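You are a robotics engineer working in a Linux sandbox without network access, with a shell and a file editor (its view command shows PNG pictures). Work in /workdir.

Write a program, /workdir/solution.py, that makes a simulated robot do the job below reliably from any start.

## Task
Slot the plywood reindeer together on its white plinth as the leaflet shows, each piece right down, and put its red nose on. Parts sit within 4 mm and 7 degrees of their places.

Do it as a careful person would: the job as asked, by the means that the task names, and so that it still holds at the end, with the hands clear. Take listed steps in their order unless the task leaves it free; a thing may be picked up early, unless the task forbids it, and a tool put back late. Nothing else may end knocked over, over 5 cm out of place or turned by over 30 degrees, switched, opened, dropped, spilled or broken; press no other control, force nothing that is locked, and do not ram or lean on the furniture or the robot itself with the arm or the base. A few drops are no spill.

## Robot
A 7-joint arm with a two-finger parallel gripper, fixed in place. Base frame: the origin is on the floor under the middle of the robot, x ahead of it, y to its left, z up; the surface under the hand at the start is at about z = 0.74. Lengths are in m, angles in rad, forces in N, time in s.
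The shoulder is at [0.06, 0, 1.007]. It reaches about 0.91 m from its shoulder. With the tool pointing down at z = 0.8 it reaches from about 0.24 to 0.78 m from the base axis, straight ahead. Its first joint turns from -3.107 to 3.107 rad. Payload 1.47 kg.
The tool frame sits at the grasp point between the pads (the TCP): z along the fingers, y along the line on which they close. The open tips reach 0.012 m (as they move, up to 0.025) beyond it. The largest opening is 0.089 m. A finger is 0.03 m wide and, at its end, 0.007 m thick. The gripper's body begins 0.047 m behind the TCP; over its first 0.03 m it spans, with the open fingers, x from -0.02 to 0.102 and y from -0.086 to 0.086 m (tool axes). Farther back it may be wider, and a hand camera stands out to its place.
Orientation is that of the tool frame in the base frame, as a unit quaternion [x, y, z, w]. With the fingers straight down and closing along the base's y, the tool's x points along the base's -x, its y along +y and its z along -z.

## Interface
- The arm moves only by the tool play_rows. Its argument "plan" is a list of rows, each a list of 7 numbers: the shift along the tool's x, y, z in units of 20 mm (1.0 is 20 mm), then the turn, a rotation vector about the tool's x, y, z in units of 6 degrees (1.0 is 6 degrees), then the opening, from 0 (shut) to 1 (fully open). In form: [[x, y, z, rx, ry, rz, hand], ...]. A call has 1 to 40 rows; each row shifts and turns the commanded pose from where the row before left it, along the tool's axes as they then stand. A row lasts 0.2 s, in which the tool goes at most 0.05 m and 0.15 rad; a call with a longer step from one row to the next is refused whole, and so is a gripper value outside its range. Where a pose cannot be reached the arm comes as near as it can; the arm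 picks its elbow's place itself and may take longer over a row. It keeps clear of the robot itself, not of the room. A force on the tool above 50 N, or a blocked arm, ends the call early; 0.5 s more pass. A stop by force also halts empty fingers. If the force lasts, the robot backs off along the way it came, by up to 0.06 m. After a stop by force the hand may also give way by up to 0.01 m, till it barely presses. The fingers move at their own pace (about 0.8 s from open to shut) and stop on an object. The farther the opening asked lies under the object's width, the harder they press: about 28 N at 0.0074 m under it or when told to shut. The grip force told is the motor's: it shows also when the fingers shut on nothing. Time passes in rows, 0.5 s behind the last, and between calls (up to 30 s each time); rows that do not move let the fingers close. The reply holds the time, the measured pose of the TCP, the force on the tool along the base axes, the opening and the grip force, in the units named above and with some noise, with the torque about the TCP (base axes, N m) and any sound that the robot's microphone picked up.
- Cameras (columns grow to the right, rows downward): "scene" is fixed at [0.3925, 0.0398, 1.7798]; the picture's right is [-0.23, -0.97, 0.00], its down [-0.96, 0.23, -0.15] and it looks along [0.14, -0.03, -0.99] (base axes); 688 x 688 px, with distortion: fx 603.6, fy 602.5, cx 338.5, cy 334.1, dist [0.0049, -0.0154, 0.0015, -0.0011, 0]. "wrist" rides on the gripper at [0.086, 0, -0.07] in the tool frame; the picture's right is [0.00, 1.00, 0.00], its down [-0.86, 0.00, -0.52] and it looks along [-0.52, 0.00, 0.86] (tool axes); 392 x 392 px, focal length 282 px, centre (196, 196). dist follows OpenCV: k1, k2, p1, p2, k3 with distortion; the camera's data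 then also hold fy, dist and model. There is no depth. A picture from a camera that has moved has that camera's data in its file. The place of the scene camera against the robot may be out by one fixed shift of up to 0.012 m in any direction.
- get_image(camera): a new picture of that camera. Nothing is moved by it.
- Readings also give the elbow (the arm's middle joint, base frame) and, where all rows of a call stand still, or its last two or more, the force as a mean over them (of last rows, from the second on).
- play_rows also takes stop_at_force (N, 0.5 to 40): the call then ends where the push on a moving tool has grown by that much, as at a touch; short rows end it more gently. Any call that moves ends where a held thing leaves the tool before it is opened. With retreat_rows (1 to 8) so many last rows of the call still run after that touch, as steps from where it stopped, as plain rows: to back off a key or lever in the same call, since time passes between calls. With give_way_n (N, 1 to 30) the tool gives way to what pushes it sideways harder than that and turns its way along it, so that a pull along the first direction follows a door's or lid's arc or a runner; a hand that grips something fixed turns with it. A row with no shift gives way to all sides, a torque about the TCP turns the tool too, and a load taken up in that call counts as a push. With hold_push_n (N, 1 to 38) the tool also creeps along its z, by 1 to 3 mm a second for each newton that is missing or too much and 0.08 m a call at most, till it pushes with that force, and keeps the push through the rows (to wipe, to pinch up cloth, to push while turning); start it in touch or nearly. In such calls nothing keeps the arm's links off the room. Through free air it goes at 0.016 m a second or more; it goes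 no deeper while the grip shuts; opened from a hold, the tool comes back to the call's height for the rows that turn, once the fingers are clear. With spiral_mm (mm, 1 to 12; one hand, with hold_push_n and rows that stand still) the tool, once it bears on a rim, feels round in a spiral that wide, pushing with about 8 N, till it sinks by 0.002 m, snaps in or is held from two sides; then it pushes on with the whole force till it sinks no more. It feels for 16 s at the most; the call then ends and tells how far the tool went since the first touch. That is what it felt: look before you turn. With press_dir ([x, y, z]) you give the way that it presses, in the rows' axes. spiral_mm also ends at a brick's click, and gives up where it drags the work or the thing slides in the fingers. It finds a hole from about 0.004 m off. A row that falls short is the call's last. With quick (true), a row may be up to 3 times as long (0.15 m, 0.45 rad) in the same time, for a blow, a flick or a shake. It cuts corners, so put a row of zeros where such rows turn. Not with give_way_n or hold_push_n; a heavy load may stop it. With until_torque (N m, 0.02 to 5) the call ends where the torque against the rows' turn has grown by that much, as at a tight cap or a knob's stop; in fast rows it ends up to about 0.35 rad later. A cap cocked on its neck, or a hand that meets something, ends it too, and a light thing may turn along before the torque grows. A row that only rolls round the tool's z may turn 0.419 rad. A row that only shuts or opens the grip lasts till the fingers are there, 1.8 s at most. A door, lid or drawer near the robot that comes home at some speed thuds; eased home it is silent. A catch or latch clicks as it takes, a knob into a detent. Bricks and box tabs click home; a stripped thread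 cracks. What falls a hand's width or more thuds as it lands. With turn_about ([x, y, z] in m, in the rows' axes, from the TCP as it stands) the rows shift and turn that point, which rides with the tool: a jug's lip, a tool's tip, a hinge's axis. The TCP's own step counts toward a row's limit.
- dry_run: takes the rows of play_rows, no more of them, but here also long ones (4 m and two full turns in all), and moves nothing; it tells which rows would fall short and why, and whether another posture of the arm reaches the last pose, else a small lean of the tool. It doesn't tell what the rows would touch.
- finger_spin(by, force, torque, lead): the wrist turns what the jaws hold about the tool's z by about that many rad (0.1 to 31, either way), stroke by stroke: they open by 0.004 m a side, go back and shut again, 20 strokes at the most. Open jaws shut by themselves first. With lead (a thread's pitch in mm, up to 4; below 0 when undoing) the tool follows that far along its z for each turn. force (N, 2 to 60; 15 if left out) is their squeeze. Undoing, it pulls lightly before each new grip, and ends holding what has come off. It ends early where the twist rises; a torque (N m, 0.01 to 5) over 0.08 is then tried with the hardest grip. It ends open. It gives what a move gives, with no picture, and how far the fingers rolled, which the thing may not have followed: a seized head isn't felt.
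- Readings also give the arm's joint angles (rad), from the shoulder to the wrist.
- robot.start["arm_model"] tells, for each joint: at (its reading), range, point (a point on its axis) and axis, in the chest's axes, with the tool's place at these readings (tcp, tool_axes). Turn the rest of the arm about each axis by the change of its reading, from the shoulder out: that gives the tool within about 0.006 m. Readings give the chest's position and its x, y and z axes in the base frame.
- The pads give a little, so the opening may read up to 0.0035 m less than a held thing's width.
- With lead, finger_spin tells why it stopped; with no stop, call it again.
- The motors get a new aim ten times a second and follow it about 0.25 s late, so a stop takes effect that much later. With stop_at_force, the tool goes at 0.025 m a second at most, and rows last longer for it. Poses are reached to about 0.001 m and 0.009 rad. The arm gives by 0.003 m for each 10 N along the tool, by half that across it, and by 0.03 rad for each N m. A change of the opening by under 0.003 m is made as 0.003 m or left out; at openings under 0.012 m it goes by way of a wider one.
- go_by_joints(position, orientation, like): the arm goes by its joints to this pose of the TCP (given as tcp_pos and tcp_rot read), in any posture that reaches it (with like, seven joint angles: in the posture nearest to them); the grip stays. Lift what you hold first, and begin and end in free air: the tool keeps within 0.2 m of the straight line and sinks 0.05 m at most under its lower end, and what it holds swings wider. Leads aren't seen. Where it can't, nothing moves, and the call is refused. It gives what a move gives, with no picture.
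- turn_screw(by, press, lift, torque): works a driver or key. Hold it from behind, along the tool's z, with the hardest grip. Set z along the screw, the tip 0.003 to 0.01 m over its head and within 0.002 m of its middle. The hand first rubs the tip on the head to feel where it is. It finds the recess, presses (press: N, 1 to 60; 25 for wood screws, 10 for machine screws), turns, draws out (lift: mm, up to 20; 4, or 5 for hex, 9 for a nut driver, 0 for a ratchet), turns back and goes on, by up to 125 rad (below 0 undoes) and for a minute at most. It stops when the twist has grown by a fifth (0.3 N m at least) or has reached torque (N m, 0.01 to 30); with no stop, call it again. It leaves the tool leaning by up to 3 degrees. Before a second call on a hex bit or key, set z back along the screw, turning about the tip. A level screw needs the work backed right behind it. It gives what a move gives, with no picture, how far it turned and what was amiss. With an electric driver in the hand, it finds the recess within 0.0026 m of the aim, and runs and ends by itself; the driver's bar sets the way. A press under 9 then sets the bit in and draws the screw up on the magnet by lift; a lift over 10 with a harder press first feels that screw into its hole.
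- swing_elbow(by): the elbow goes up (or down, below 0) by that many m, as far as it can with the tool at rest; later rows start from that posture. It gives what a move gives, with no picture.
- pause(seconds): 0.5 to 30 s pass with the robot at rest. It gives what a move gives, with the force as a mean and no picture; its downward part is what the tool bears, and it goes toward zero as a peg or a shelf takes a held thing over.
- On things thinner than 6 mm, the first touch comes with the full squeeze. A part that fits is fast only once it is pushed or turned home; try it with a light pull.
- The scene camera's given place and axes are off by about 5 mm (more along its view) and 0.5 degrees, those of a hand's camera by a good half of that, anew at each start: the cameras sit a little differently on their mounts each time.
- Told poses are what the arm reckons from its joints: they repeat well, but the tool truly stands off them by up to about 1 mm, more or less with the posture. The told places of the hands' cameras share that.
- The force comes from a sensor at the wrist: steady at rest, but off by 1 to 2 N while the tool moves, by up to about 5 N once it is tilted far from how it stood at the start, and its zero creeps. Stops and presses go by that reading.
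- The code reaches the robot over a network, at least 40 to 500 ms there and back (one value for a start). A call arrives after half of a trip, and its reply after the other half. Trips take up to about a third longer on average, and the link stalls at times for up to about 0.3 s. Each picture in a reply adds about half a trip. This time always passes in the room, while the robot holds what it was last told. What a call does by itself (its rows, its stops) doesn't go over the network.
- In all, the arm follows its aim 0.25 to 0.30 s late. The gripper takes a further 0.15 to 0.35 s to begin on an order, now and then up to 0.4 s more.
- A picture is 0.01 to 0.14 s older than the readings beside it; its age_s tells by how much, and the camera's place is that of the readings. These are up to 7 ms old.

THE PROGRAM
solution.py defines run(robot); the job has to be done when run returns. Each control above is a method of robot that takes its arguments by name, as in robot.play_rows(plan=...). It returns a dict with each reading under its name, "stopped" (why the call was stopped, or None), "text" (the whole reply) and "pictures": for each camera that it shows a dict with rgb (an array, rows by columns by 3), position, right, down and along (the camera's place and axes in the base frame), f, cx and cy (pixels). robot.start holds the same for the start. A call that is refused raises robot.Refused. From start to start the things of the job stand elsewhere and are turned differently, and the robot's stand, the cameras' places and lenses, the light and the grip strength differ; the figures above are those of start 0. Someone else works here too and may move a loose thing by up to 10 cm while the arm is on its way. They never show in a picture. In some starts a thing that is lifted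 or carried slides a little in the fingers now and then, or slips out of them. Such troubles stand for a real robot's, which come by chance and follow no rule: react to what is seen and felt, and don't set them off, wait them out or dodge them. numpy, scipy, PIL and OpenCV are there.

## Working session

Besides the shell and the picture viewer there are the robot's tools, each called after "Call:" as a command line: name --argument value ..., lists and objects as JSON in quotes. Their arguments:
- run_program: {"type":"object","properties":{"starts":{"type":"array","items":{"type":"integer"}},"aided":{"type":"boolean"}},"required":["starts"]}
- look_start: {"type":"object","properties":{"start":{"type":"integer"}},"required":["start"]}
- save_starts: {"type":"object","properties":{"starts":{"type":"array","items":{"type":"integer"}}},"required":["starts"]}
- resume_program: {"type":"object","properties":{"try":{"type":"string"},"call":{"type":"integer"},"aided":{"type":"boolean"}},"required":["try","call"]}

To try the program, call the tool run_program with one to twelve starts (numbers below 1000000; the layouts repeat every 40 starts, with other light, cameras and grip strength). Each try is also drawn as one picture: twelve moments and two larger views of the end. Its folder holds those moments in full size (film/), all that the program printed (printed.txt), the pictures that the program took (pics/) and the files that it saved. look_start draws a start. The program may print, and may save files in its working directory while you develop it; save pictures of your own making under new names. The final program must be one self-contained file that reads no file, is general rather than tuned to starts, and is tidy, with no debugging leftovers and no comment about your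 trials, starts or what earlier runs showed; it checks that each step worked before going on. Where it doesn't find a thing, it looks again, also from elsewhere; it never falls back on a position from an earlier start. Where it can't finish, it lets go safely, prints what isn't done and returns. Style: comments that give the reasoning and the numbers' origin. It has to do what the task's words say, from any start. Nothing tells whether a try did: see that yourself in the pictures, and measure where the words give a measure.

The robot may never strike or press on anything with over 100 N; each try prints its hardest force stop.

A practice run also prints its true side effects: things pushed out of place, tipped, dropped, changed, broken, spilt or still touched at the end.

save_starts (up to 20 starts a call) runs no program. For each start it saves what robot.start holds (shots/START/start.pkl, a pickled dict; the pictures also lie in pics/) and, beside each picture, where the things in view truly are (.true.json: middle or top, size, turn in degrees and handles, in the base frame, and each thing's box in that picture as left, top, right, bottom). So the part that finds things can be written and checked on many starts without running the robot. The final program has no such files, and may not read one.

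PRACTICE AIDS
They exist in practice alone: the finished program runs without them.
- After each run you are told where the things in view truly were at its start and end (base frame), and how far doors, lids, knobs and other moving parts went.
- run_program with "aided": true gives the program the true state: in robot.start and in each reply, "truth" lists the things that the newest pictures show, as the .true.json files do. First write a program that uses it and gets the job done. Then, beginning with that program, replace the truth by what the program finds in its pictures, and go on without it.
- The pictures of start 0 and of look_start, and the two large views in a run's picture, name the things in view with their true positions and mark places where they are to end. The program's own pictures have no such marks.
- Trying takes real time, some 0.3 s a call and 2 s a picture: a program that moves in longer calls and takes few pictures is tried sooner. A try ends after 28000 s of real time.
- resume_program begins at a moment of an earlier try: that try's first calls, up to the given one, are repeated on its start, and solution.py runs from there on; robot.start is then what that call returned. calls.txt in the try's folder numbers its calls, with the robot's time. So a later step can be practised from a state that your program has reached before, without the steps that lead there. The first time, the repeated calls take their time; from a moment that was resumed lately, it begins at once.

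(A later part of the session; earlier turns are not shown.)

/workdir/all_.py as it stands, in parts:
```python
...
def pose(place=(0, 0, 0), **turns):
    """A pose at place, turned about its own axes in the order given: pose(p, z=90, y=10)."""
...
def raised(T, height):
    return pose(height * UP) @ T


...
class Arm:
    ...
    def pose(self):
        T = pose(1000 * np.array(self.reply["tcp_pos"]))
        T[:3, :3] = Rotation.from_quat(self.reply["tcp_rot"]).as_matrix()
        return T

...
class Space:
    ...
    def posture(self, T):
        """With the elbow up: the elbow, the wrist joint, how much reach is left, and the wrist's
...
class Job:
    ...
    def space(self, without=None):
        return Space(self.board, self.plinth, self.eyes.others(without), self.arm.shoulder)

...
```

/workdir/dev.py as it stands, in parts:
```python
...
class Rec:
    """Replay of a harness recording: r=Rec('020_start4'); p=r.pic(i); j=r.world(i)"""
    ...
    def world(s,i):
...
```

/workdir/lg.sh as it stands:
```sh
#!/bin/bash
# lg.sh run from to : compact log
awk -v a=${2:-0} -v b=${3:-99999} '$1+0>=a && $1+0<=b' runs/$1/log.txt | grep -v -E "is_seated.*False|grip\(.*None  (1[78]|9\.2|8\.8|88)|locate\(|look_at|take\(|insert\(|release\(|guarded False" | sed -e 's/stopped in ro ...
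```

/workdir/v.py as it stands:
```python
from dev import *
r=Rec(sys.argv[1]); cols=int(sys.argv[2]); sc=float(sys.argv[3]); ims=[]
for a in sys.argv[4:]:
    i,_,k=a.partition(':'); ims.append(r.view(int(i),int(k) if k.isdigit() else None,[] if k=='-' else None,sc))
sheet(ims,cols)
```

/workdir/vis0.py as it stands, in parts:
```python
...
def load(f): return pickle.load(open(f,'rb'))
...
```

```bash
cd /workdir && cat > tr.py <<'E'
import pickle,sys
d=pickle.load(open(f'runs/{sys.argv[1]}/rec.pkl','rb')); last={}
for i,e in enumerate(d['pics']):
    for x in e['truth'] or []:
        if sys.argv[2] in x['name']:
            v=(x['centre'],x.get('yaw'),x.get('tilt'))
            if last.get(x['name'])!=v: print(i,x['name'],v); last[x['name']]=v
E
python3 tr.py 030_start0 nose | tail -3; ./lg.sh 030_start0 598 640 150;  ./lg.sh 030_start0 215 330 170 | grep -v -E "fit (front|hind|saddle|ears|antlers|nose)"; python3 tr.py 030_start4 antlers | tail -8
```

```text
91 reindeer nose ([0.686, -0.215, 0.766], -84.0, 0)
92 reindeer nose ([0.686, -0.216, 0.791], -84.0, 0)
93 reindeer nose ([0.097, -0.146, 0.055], -113.0, 146)
 600.5 c377 grip(0) -> None 0.0
 600.5 c377 FORCED DROP nose 0.39 [ 659.1 -192.1 1006.7] spin-12 lean0
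 601.9 c378 grip(9.00) -> None 10.0
 603.9 c379 look_round()
 631.9 c403 survey() -> [#93 #94 #95 #96 #97 #98] 
 631.9 c403 fit plinth++++++ [#93 #94 #95 #96 #97 #98] 0.88 moved[-0.3 -0.5 0.2 0. -0.1 -0.1]
 631.9 c403 fit body [#93 #94 #95 #96 #97 #98] 0.92 moved[-0.1 -0. -0. -0. -0. 0. ]
 631.9 c403 fit body [#93 #94 #95 #96 #97 #98] 0.91 moved[-0. -0. -0.1 -0. -0. -0. ]
 631.9 c403 fit front legs [#93 #94 #95 #96 #97 #98] 0.94 moved[-0. 0. -1.1 -0.1 -0. -0.1]
 631.9 c403 fit hind legs [#93 #94 #95 #96 #97 #98] 0.98 moved[ 0.3 -0.2 -0.9 0. 0.2 -0.3]
 631.9 c403 fit antlers [#93 #94 #95 #96 #97 #98] 0.88 moved[ 0.2 -0.4 -0.3 -0.2 0.1 -0. ]
 631.9 c403 fit saddle [#93 #94 #95 #96 #97 #98] 0.97 moved[-0.1 0.2 -0.4 0.2 0.1 0. ]
 631.9 c403 fit ears [#93 #94 #95 #96 #97 #98] 0.90 moved[ 0. -0.1 -0.1 -0.3 0.2 -0. ]
 631.9 c403 search(nose, [#93 #94 #95 #96 #97 #98]) -> 0.00 nose: ?
 631.9 c403 locate RAISED Setback('the nose was not found')
 631.9 c403 look_round()
 217.8 c134 grip(0) -> None 0.0
 217.8 c134 FORCED DROP body 0.32 [659.8 221.9 951.8] spin72 lean0
 219.1 c135 grip(9.00) -> None 10.0
 221.1 c136 look_round()
 250.6 c160 survey() -> [#33 #34 #35 #36 #37 #38] 
 250.6 c160 fit plinth++ [#33 #34 #35 #36 #37 #38] 0.89 moved[-0.4 -0.4 0.6 0. -0. 0.1]
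 250.6 c160 search(body, [#33 #34 #35 #36 #37 #38]) -> 0.94 (2.4s) body: [678.2 206.6 765.7] yaw-122.5 tilt84.4 err[-0.8 -0.4 1.7] T:yaw-123.0 tilt85
 261.2 c166 fit body [#39 #40] 0.94 moved[ 0.9 1. -0.6 -0.5 0.2 -0.4]
 261.2 c166 locate -> None body: [679.2 207.5 765. ] yaw-122.8 tilt84.9 err[0.2 0.5 1. ] T:yaw-123.0 tilt85
 261.2 c167 choose(body) -> [<SEAT grip(w56 c82 tip[ 6.9 -6. 28.5] z[-5. 9. 0.]) to [557.2 -9.1 850.5] spin122 lean90> 25] 
 263.4 c168 grip(65.00) -> None 64.8
 267.8 c171 fit body [#41] 0.85 moved[-0.5 -0.7 0.1 0.4 -0.1 0.2]
 274.5 c174 grip(0) -> None 56.8
 274.5 c175 fit body [#42] 0.76 moved[-0.5 -0.4 0.6 0. -0.2 0.5]
 276.6 c177 fit body [#43] 0.86 moved[ 0. 0.1 -0.2 -0.1 -0. -0. ]
 276.6 c177 track(body) -> #43 slid[ 0. 0.1 -0.2] [-0.1 -0. -0. ] body*: [678.4 206.5 789.4] yaw-122.8 tilt84.6 err[-0.6 -0.5 0.4] T:yaw-123.0 tilt85
 286.3 c181 fit body [#44] 0.90 moved[ 0.5 0.1 -0.6 -0.1 -0.4 -0.5]
 286.3 c181 track(body) -> #44 slid[ 0.5 0.1 -0.6] [-0.1 -0.4 -0.5] body*: [581.9 -13.7 939. ] yaw-89.5 tilt0.3 err[-1.1 -0.7 -0. ] T:yaw-90.0 tilt0
 286.3 c181 fit plinth++ [#44] 0.94 moved[ 0.1 0.1 -1.5 0. -0. 0. ]
 292.3 c184 grip(65.80) -> None 66.4
 292.3 c185 !stopped row 3: the arm was blocked [ 0.6 -0.2 -1.6]
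 293.4 c185 release RAISED Setback('row 3: the arm was blocked; the commanded pose is now the measured one')
 293.4 c185 insert RAISED Setback('row 3: the arm was blocked; the commanded pose is now the measured one')
 293.4 c186 !stopped row 4: the arm was blocked [ 0.6 0.1 -0.2]
 294.7 c186 look_round()
262 reindeer antlers ([0.183, -0.088, 0.744], 0.0, 90)
266 reindeer antlers ([0.184, -0.088, 0.744], 0.0, 90)
274 reindeer antlers ([0.185, -0.088, 0.744], 0.0, 90)
283 reindeer antlers ([0.186, -0.088, 0.744], -1.0, 90)
285 reindeer antlers ([0.186, -0.088, 0.744], -2.0, 90)
287 reindeer antlers ([0.186, -0.089, 0.744], -1.0, 90)
290 reindeer antlers ([0.186, -0.088, 0.744], -2.0, 90)
291 reindeer antlers ([0.187, -0.088, 0.744], -3.0, 90)
```

View /workdir/runs/030_start0/film.png

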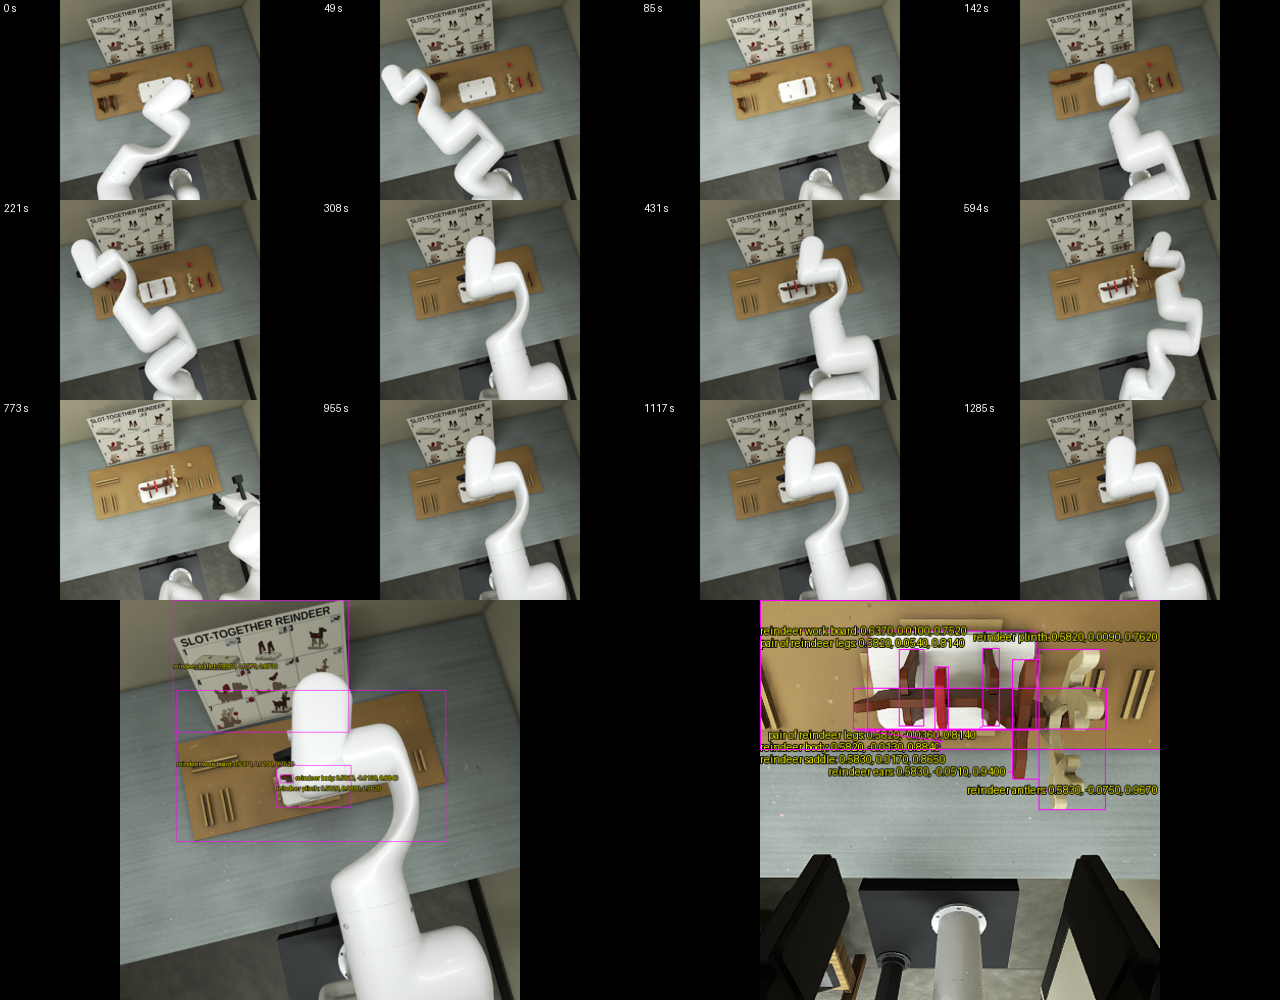

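```bash
cd /workdir && python3 - <<'E'
from dev import *
r=Rec('030_start0'); j=r.world(44); sp=j.space(j.held)
d=pickle.load(open('runs/030_start0/rec.pkl','rb'))['joints']
print(d[(d[:,0]>176)&(d[:,0]<189)])
T=r.pics[44]['tool']; print(T); print(sp.posture(T)); print(sp.posture(raised(T,-54)));print(sp.posture(raised(T,-54)@pose((0,0,-20))))
E
./lg.sh 030_start1 330 720 190 | grep -v -E "fit (plinth|front|hind|body|antlers|nose)|survey|look_round|grip\("
```

```text
[[179.   283.9   -1.66   1.4    1.1    2.59  -1.03  -0.57  -2.35   0.56  -0.01   0.93   0.08  -0.3    1.03]
 [180.   286.3   -1.65   1.49   1.02   2.55  -1.09  -0.56  -2.39   0.56  -0.01   0.9    0.08  -0.3    1.01]
 [182.   288.1   -1.65   1.5    1.01   2.54  -1.11  -0.56  -2.39   0.56  -0.01   0.9    0.08  -0.3    1.  ]
 [183.   291.1   -1.66   1.61   0.95   2.48  -1.24  -0.51  -2.36   0.56  -0.01   0.87   0.08  -0.29   0.97]
 [184.   292.3   -1.66   1.61   0.95   2.48  -1.24  -0.51  -2.35   0.56  -0.01   0.87   0.08  -0.29   0.97]
 [185.   293.4   -1.69   1.62   0.95   2.49  -1.26  -0.48  -2.36   0.55  -0.01   0.87   0.07  -0.29   0.96]
 [186.   294.7   -1.78   1.63   0.93   2.51  -1.38  -0.44  -2.29   0.53  -0.02   0.87   0.04  -0.29   0.96]
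 [187.   299.8   -1.97   1.26   1.66   2.72  -0.71  -0.32  -2.18   0.53  -0.02   1.1   -0.    -0.28   1.1 ]
 [188.   304.9   -0.15   0.08   0.17   1.57  -0.02   1.49   0.01   0.56   0.     1.1    0.14  -0.     1.29]]
[[ -0.51   0.     0.86 557.4 ]
 [  0.86  -0.     0.51  -7.5 ]
 [  0.     1.     0.   904.6 ]
 [  0.     0.     0.     1.  ]]
(array([ 170.07,  -46.33, 1280.01]), array([ 334.33, -115.61,  977.66]), np.float64(349.8219438832154), np.float64(79.56009856800873), np.float64(125.32307087135467))
(array([ 217.27,  -69.46, 1250.38]), array([ 338.81, -123.22,  925.51]), np.float64(333.4318555472613), np.float64(84.53901327653728), np.float64(125.28367999198323))
(array([ 209.57,  -76.49, 1253.1 ]), array([ 321.97, -134.05,  925.6 ]), np.float64(343.62983302075077), np.float64(85.60408373452493), np.float64(122.127423952601))
 336.3 c186 FORCED DROP saddle 0.85 [606. -32.1 976.6] spin3 lean10
 373.0 c212 search(saddle, [#46 #47 #48 #49 #50 #51]) -> 0.97 (1.8s) saddle: [769.5 -59.8 754.6] yaw14.3 tilt89.1 err[-1.5 0.2 1.6] T:yaw-11.0 tilt90
 373.0 c212 fit ears [#46 #47 #48 #49 #50 #51] 0.84 moved[ 0.4 0.1 -0.3 0.2 0.1 0.1]
 388.7 c218 fit saddle [#52 #53] 0.93 moved[ 0.7 0.1 -0.6 0.6 0.4 0.3]
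 388.7 c218 locate -> None saddle: [770.2 -59.6 754. ] yaw14.7 tilt89.7 err[-0.8 0.4 1. ] T:yaw-11.0 tilt90
 398.1 c223 fit saddle [#54] 1.00 moved[ 0.4 -0.2 0.1 -0. -0.2 -0.1]
 405.9 c227 fit saddle [#55] 0.84 moved[ 0.3 -0.3 -0.3 0.1 0.1 0.6]
 408.6 c229 fit saddle [#56] 0.96 moved[ 0.7 0. -0.9 0.2 0.1 0.5]
 408.6 c229 track(saddle) -> #56 slid[ 0.7 0. -0.9] [0.2 0.1 0.5] saddle*: [771.9 -60.2 779.8] yaw14.6 tilt89.7 err[0.9 0.8 1.8] T:yaw-88.0 tilt90
 418.2 c232 fit saddle [#57] 0.95 moved[ 0.4 -0. -0.6 0.1 -0. 0.3]
 418.2 c232 track(saddle) -> #57 slid[ 0.4 -0. -0.6] [ 0.1 -0. 0.3] saddle*: [ 400.9 -340.1 785.1] yaw-75.0 tilt89.8 err[-0.1 -0.1 1.1] T:yaw95.0 tilt90
 420.8 c234 !stopped row 11: the force on the tool changed by as much as was asked [ 0.7 -0.2 -0.3]
 423.7 c234 guarded True off [0.4 0.1 0.6] [ 0.7 -0.2 -0.3]
 436.7 c243 fit saddle [#58 #59] 0.98 moved[-0.2 0. -0.5 0.3 -0. -0.2]
 436.7 c243 locate -> None saddle: [ 401.3 -340.3 745.7] yaw-75.0 tilt90.5 err[ 0.3 -0.3 1.7] T:yaw-139.0 tilt90
 443.8 c248 fit saddle [#60] 0.98 moved[-1.6 -0.3 -0.2 -0.1 0. 0. ]
 450.8 c252 fit saddle [#61] 0.91 moved[ 0. -0.1 0.4 1. -0.3 -0.1]
 453.5 c254 fit saddle [#62] 0.96 moved[-0. -0. -0. 0.4 -0.1 -0. ]
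 453.5 c254 track(saddle) -> #62 slid[-0. -0. -0.] [ 0.4 -0.1 -0. ] saddle*: [ 399.7 -340.7 771.2] yaw-75.4 tilt91.9 err[-1.3 -0.7 1.2] T:yaw85.0 tilt90
 453.5 c256 !stopped row 5: the held thing left the tool [ 0.8 -0.2 -0.4]
 456.4 c256 put_aside(saddle)
 463.3 c260 fit saddle [#63] 0.00 moved[-0. -0. -0. -0. -0. -0.]
 463.3 c260 track(saddle) -> #63 slid[-9.6 -0. 5.4] [-0. -0. -0.] saddle*: [ 532.9 -0.2 1084.8] yaw-90.2 tilt31.1 err[123.9 342.8 340.8] T:yaw-163.0 tilt90
 463.3 c260 put_aside RAISED Setback('there is no room to set the saddle down')
 494.6 c283 search(saddle, [#64 #65 #66 #67 #68 #69]) -> 0.98 (1.7s) saddle: [ 408.5 -343.2 746.2] yaw79.4 tilt90.0 err[-0.5 -0.2 2.2] T:yaw-163.0 tilt90
 494.6 c283 fit ears [#64 #65 #66 #67 #68 #69] 0.91 moved[ 0.2 -0.3 0.1 0.3 -0. 0. ]
 507.0 c289 fit saddle [#70 #71] 1.00 moved[ 0.4 -0.5 -0.7 0.2 0.1 -0.5]
 507.0 c289 locate -> None saddle: [ 408.9 -343.7 745.4] yaw79.5 tilt90.2 err[-0.1 -0.7 1.4] T:yaw-163.0 tilt90
 516.2 c294 fit saddle [#72] 0.87 moved[ 1. 0.2 0.2 0. 0. -0. ]
 523.8 c298 fit saddle [#73] 0.91 moved[ 0.7 0.1 0.6 -0.1 0.4 0.1]
 526.5 c300 fit saddle [#74] 0.96 moved[ 0.3 -0. -0.3 -0.4 0.2 0. ]
 526.5 c300 track(saddle) -> #74 slid[ 0.3 -0. -0.3] [-0.4 0.2 0. ] saddle*: [ 409.3 -344. 771.9] yaw79.9 tilt89.8 err[ 0.3 -0. 1.9] T:yaw108.0 tilt90
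 526.5 c302 !stopped row 22: the held thing left the tool [ 0.4 0. -0.9]
 526.5 c302 !sound ['heard: thud']
 573.4 c328 search(saddle, [#75 #76 #77 #78 #79 #80]) -> 1.00 (1.5s) saddle: [ 337.6 -165.9 745.7] yaw157.3 tilt90.0 err[-1.4 0.1 1.7] T:yaw95.0 tilt90
 573.4 c328 fit ears [#75 #76 #77 #78 #79 #80] 0.88 moved[ 0. -0.1 -0.4 0.4 0. 0. ]
 585.9 c334 fit saddle [#81 #82] 1.00 moved[ 1. 0.1 -0.3 -0.6 0.1 -0.2]
 585.9 c334 locate -> None saddle: [ 338.6 -165.8 745.4] yaw157.2 tilt90.6 err[-0.4 0.2 1.4] T:yaw95.0 tilt90
 592.7 c339 fit saddle [#83] 1.00 moved[-0.5 -1.1 -0.2 0.1 -0. -0. ]
 599.7 c343 fit saddle [#84] 0.97 moved[ 0.1 0.1 0.2 -0.8 -0.4 0.1]
 602.4 c345 fit saddle [#85] 0.97 moved[ 0.2 0. -0.2 -0.4 -0.2 0. ]
 602.4 c345 track(saddle) -> #85 slid[ 0.2 0. -0.2] [-0.4 -0.2 0. ] saddle*: [ 338.4 -166.6 770.4] yaw157.4 tilt91.6 err[-0.6 -0.6 1.4] T:yaw-102.0 tilt90
 613.5 c349 fit saddle [#86] 0.95 moved[ 0.3 -0.1 -0.3 -0.5 -0.1 0.1]
 613.5 c349 track(saddle) -> #86 slid[ 0.3 -0.1 -0.3] [-0.5 -0.1 0.1] saddle*: [579.3 -31.6 913.1] yaw-179.7 tilt0.3 err[0.3 1.4 1.1] T:yaw90.0 tilt1
 633.6 c360 fit saddle [#87 #88] 0.99 moved[-0.3 -0.9 0.8 -0. -0. -0.2]
 633.6 c360 locate -> None saddle: [581.2 -31.8 866.4] yaw180.0 tilt0.1 err[0.2 0.2 1.4] T:yaw90.0 tilt0
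 633.6 c360 is_seated(saddle) -> True 
 646.7 c366 fit ears [#89 #90] 0.95 moved[1.3 0.3 0. 0.3 0.1 0.1]
 646.7 c366 locate -> None ears: [ 566.9 -360.2 765.1] yaw180.0 tilt1.7 err[-0.1 -0.2 1.1] T:yaw-90.0 tilt0
 652.9 c371 fit ears [#91] 0.81 moved[ 0. -0.1 0. -0.1 -0.1 0.6]
 659.0 c375 fit ears [#92] 1.00 moved[-0. 0. -0.1 -0. -0.1 0.1]
 661.7 c377 fit ears [#93] 0.98 moved[-0. -0. -0.1 -0. -0.1 0. ]
 661.7 c377 track(ears) -> #93 slid[-0. -0. -0.1] [-0. -0.1 0. ] ears*: [ 567. -360.4 789.9] yaw-179.2 tilt1.4 err[-0. -0.4 0.9] T:yaw-89.0 tilt1
 661.7 c378 !sound ['heard: thud']
 669.7 c380 FORCED DROP ears 0.73 [ 602.5 -128.2 1024. ] spin12 lean0
 709.6 c406 fit saddle [#94 #95 #96 #97 #98 #99] 0.99 moved[-0. 0.1 -0.9 0.3 -0. -0.2]
 709.6 c406 search(ears, [#94 #95 #96 #97 #98 #99]) -> 0.93 (1.4s) ears: [ 571.1 -249.1 783.5] yaw94.2 tilt140.0 err[-0.9 -0.1 0.5] T:yaw17.0 tilt138
```

```bash
cd /workdir && ./lg.sh 030_start1 709 730 190 | tail -7; python3 v.py 030_start1 2 1.6 100 101; ./lg.sh 030_start4 355 720 170 | grep -v -E "fit (plinth|front|hind|body|saddle|nose)|survey|look_round|grip\(" | head -60
```

```text
 709.6 c406 fit saddle [#94 #95 #96 #97 #98 #99] 0.99 moved[-0. 0.1 -0.9 0.3 -0. -0.2]
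 709.6 c406 search(ears, [#94 #95 #96 #97 #98 #99]) -> 0.93 (1.4s) ears: [ 571.1 -249.1 783.5] yaw94.2 tilt140.0 err[-0.9 -0.1 0.5] T:yaw17.0 tilt138
 709.6 c406 fit nose [#94 #95 #96 #97 #98 #99] 0.99 moved[ 0.1 -0.2 -0. 0. 0. 0. ]
 722.9 c412 fit ears [#100 #101] 0.93 moved[ 1.2 0.7 0.1 0.6 0.4 -0.5]
 722.9 c412 locate -> None ears: [ 572.3 -248.5 783.6] yaw94.4 tilt139.3 err[0.3 0.5 0.6] T:yaw17.0 tilt138
 722.9 c412 choose(ears) RAISED Setback('there is no room to take the ears')
 726.0 c413 look_round()
 355.5 c215 fit ears [#53] 0.90 moved[ 0. 0. -0. -0. -0.1 0.1]
 355.5 c215 track(ears) -> #53 slid[ 0. 0. -0.] [-0. -0.1 0.1] ears*: [ 566. -261.3 789.1] yaw-178.6 tilt2.9 err[-1. -0.3 0.1] T:yaw-89.0 tilt2
 355.5 c216 !sound ['heard: thud']
 360.6 c218 FORCED DROP ears 0.2 [ 589.7 -260.2 997.2] spin25 lean3
 394.3 c244 fit antlers [#54 #55 #56 #57 #58 #59] 0.89 moved[-0.3 -0.3 -1.5 0.1 -0.2 0.1]
 394.3 c244 search(ears, [#54 #55 #56 #57 #58 #59]) -> 0.96 (1.4s) ears: [ 591.9 -228. 755.1] yaw-149.8 tilt88.2 err[-1.1 -2. 2.1] T:yaw177.0 tilt90
 408.6 c250 fit ears [#60 #61] 0.92 moved[ 0.7 1. -1.3 2.8 0.1 0.4]
 408.6 c250 locate -> None ears: [ 592.6 -227. 753.9] yaw-149.7 tilt91.1 err[-0.4 -1. 0.9] T:yaw177.0 tilt90
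 415.2 c255 fit ears [#62] 0.91 moved[ 0.1 -0.2 0.1 0.1 0. 0.2]
 420.7 c258 take RAISED Setback('the fingers closed to 0 mm, not 19')
 456.1 c284 fit antlers [#63 #64 #65 #66 #67 #68] 0.89 moved[-0.1 -0.4 -1.3 0.2 -0. 0. ]
 456.1 c284 fit ears [#63 #64 #65 #66 #67 #68] 0.28 moved[-0.3 3.2 0.7 -0.2 -0.8 -0. ]
 456.1 c284 search(ears, [#63 #64 #65 #66 #67 #68]) -> 0.93 (1.4s) ears: [ 574.7 -225. 754.8] yaw-176.1 tilt90.0 err[-1.3 -2. 1.8] T:yaw177.0 tilt90
 469.3 c290 fit ears [#69 #70] 0.93 moved[ 0.3 1.3 -1. 1.6 -0.2 0. ]
 469.3 c290 locate -> None ears: [ 574.9 -223.7 753.9] yaw-176.2 tilt91.6 err[-1.1 -0.7 0.9] T:yaw177.0 tilt90
 475.0 c295 fit ears [#71] 0.93 moved[ 0.1 0.6 0. 0. 0.1 -0. ]
 481.1 c299 fit ears [#72] 0.55 moved[-0.7 -0.1 -0.7 -0.3 -0.1 0. ]
 481.1 c300 !stopped row 4: the held thing left the tool [ 0.2 0.1 -0.5]
 482.6 c300 take RAISED Setback('row 4: the held thing left the tool; the commanded pose is now the measured one')
 516.5 c326 fit antlers [#73 #74 #75 #76 #77 #78] 0.86 moved[-0.8 0.6 -1.5 0.1 -0.3 0.1]
 516.5 c326 search(ears, [#73 #74 #75 #76 #77 #78]) -> 0.96 (1.3s) ears: [ 572.7 -222.4 755.2] yaw-178.4 tilt89.9 err[-1.3 -2.4 2.2] T:yaw177.0 tilt90
 529.5 c332 fit ears [#79 #80] 0.90 moved[ 0.8 0.9 -1.6 1.9 0.1 0.1]
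 529.5 c332 locate -> None ears: [ 573.4 -221.5 753.7] yaw-178.2 tilt91.8 err[-0.6 -1.5 0.7] T:yaw177.0 tilt90
 537.3 c337 fit ears [#81] 0.82 moved[ 0.4 -0.1 -0.1 0. 0.3 0.1]
 543.2 c341 fit ears [#82] 0.78 moved[-0.4 -0.1 -0.5 -0. -0.2 0.1]
 545.4 c343 fit ears [#83] 0.92 moved[-0.1 0.1 0.2 0. -0.1 -0.4]
 545.4 c343 track(ears) -> #83 slid[-0.1 0.1 0.2] [ 0. -0.1 -0.4] ears*: [ 573.7 -222.4 778.8] yaw-178.5 tilt91.7 err[-0.3 -1.4 0.8] T:yaw-173.0 tilt90
 554.5 c347 fit ears [#84] 0.93 moved[ 0. 0.1 0.3 -0. 0.2 -0.1]
 554.5 c347 track(ears) -> #84 slid[0. 0.1 0.3] [-0. 0.2 -0.1] ears*: [580.1 -0.4 971.8] yaw-179.7 tilt0.6 err[ 0.1 -1.4 -1.2] T:yaw-90.0 tilt1
 579.3 c358 fit ears [#85 #86] 0.96 moved[ 0.1 1.3 0.8 1.6 -0. -0.5]
 579.3 c358 locate -> None ears: [582.4 -1. 940.4] yaw179.2 tilt1.8 err[ 0.4 -1. 0.4] T:yaw-91.0 tilt0
 579.3 c358 is_seated(ears) -> True 
 590.6 c364 fit antlers [#87 #88] 0.93 moved[ 0.3 1.5 -1.4 0.1 0.1 0. ]
 590.6 c364 locate -> None antlers: [ 566.2 -130.3 794.7] yaw-179.9 tilt0.2 err[-0.8 -1.3 0.7] T:yaw-90.0 tilt0
 595.9 c369 fit antlers [#89] 0.84 moved[ 0.2 0.4 -0.1 0.3 0.1 0.1]
 602.5 c373 fit antlers [#90] 0.84 moved[ 0.1 0.2 0. 0.6 -0.1 0.2]
 604.8 c375 fit antlers [#91] 0.87 moved[ 0. 0.1 -0. 0.1 0. 0.1]
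 604.8 c375 track(antlers) -> #91 slid[ 0. 0.1 -0. ] [0.1 0. 0.1] antlers*: [ 566.2 -129.9 819.7] yaw-179.4 tilt0.7 err[ 0.2 -0.9 -0.3] T:yaw-90.0 tilt0
 612.9 c378 FORCED DROP antlers 1.0 [ 560.2 -24.3 1043.4] spin2 lean1
 644.6 c403 search(antlers, [#92 #93 #94 #95 #96 #97]) -> 0.71 (2.0s) antlers: [697.5 326.5 773.7] yaw41.8 tilt70.2
 644.6 c403 fit ears [#92 #93 #94 #95 #96 #97] 0.99 moved[-0.3 0.3 -0.3 -1.3 0.3 0.8]
 657.4 c409 fit antlers [#98 #99] 0.13 moved[-0.6 0.9 3.2 4.5 -1.2 4.6]
 657.4 c409 search(antlers, [#98 #99]) -> 0.06 antlers: [603.1 221.1 778.1] yaw-88.4 tilt90.0
 657.4 c409 locate RAISED Setback('the antlers was not found')
 689.4 c434 search(antlers, [#100 #101 #102 #103 #104 #105]) -> 0.00 (1.7s) antlers: ?
 689.4 c434 fit ears [#100 #101 #102 #103 #104 #105] 0.95 moved[-0.6 0.4 -0.8 -1. 0.2 0.8]
 689.4 c434 locate RAISED Setback('the antlers was not found')
 718.8 c457 search(antlers, [#106 #107 #108 #109 #110 #111]) -> 0.94 (1.9s) antlers: [174.4 -90.7 747.2] yaw170.8 tilt89.9
 718.8 c457 fit ears [#106 #107 #108 #109 #110 #111] 0.98 moved[-0.7 0.5 -0.5 -1.2 0.4 0.7]
 718.8 c458 !dry would fall short: row 11 (row 11: joint 2, 4 at its end (1 is at the shoulder); short by 0.01 m and 0.017 rad; another posture of the arm reaches the las
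```

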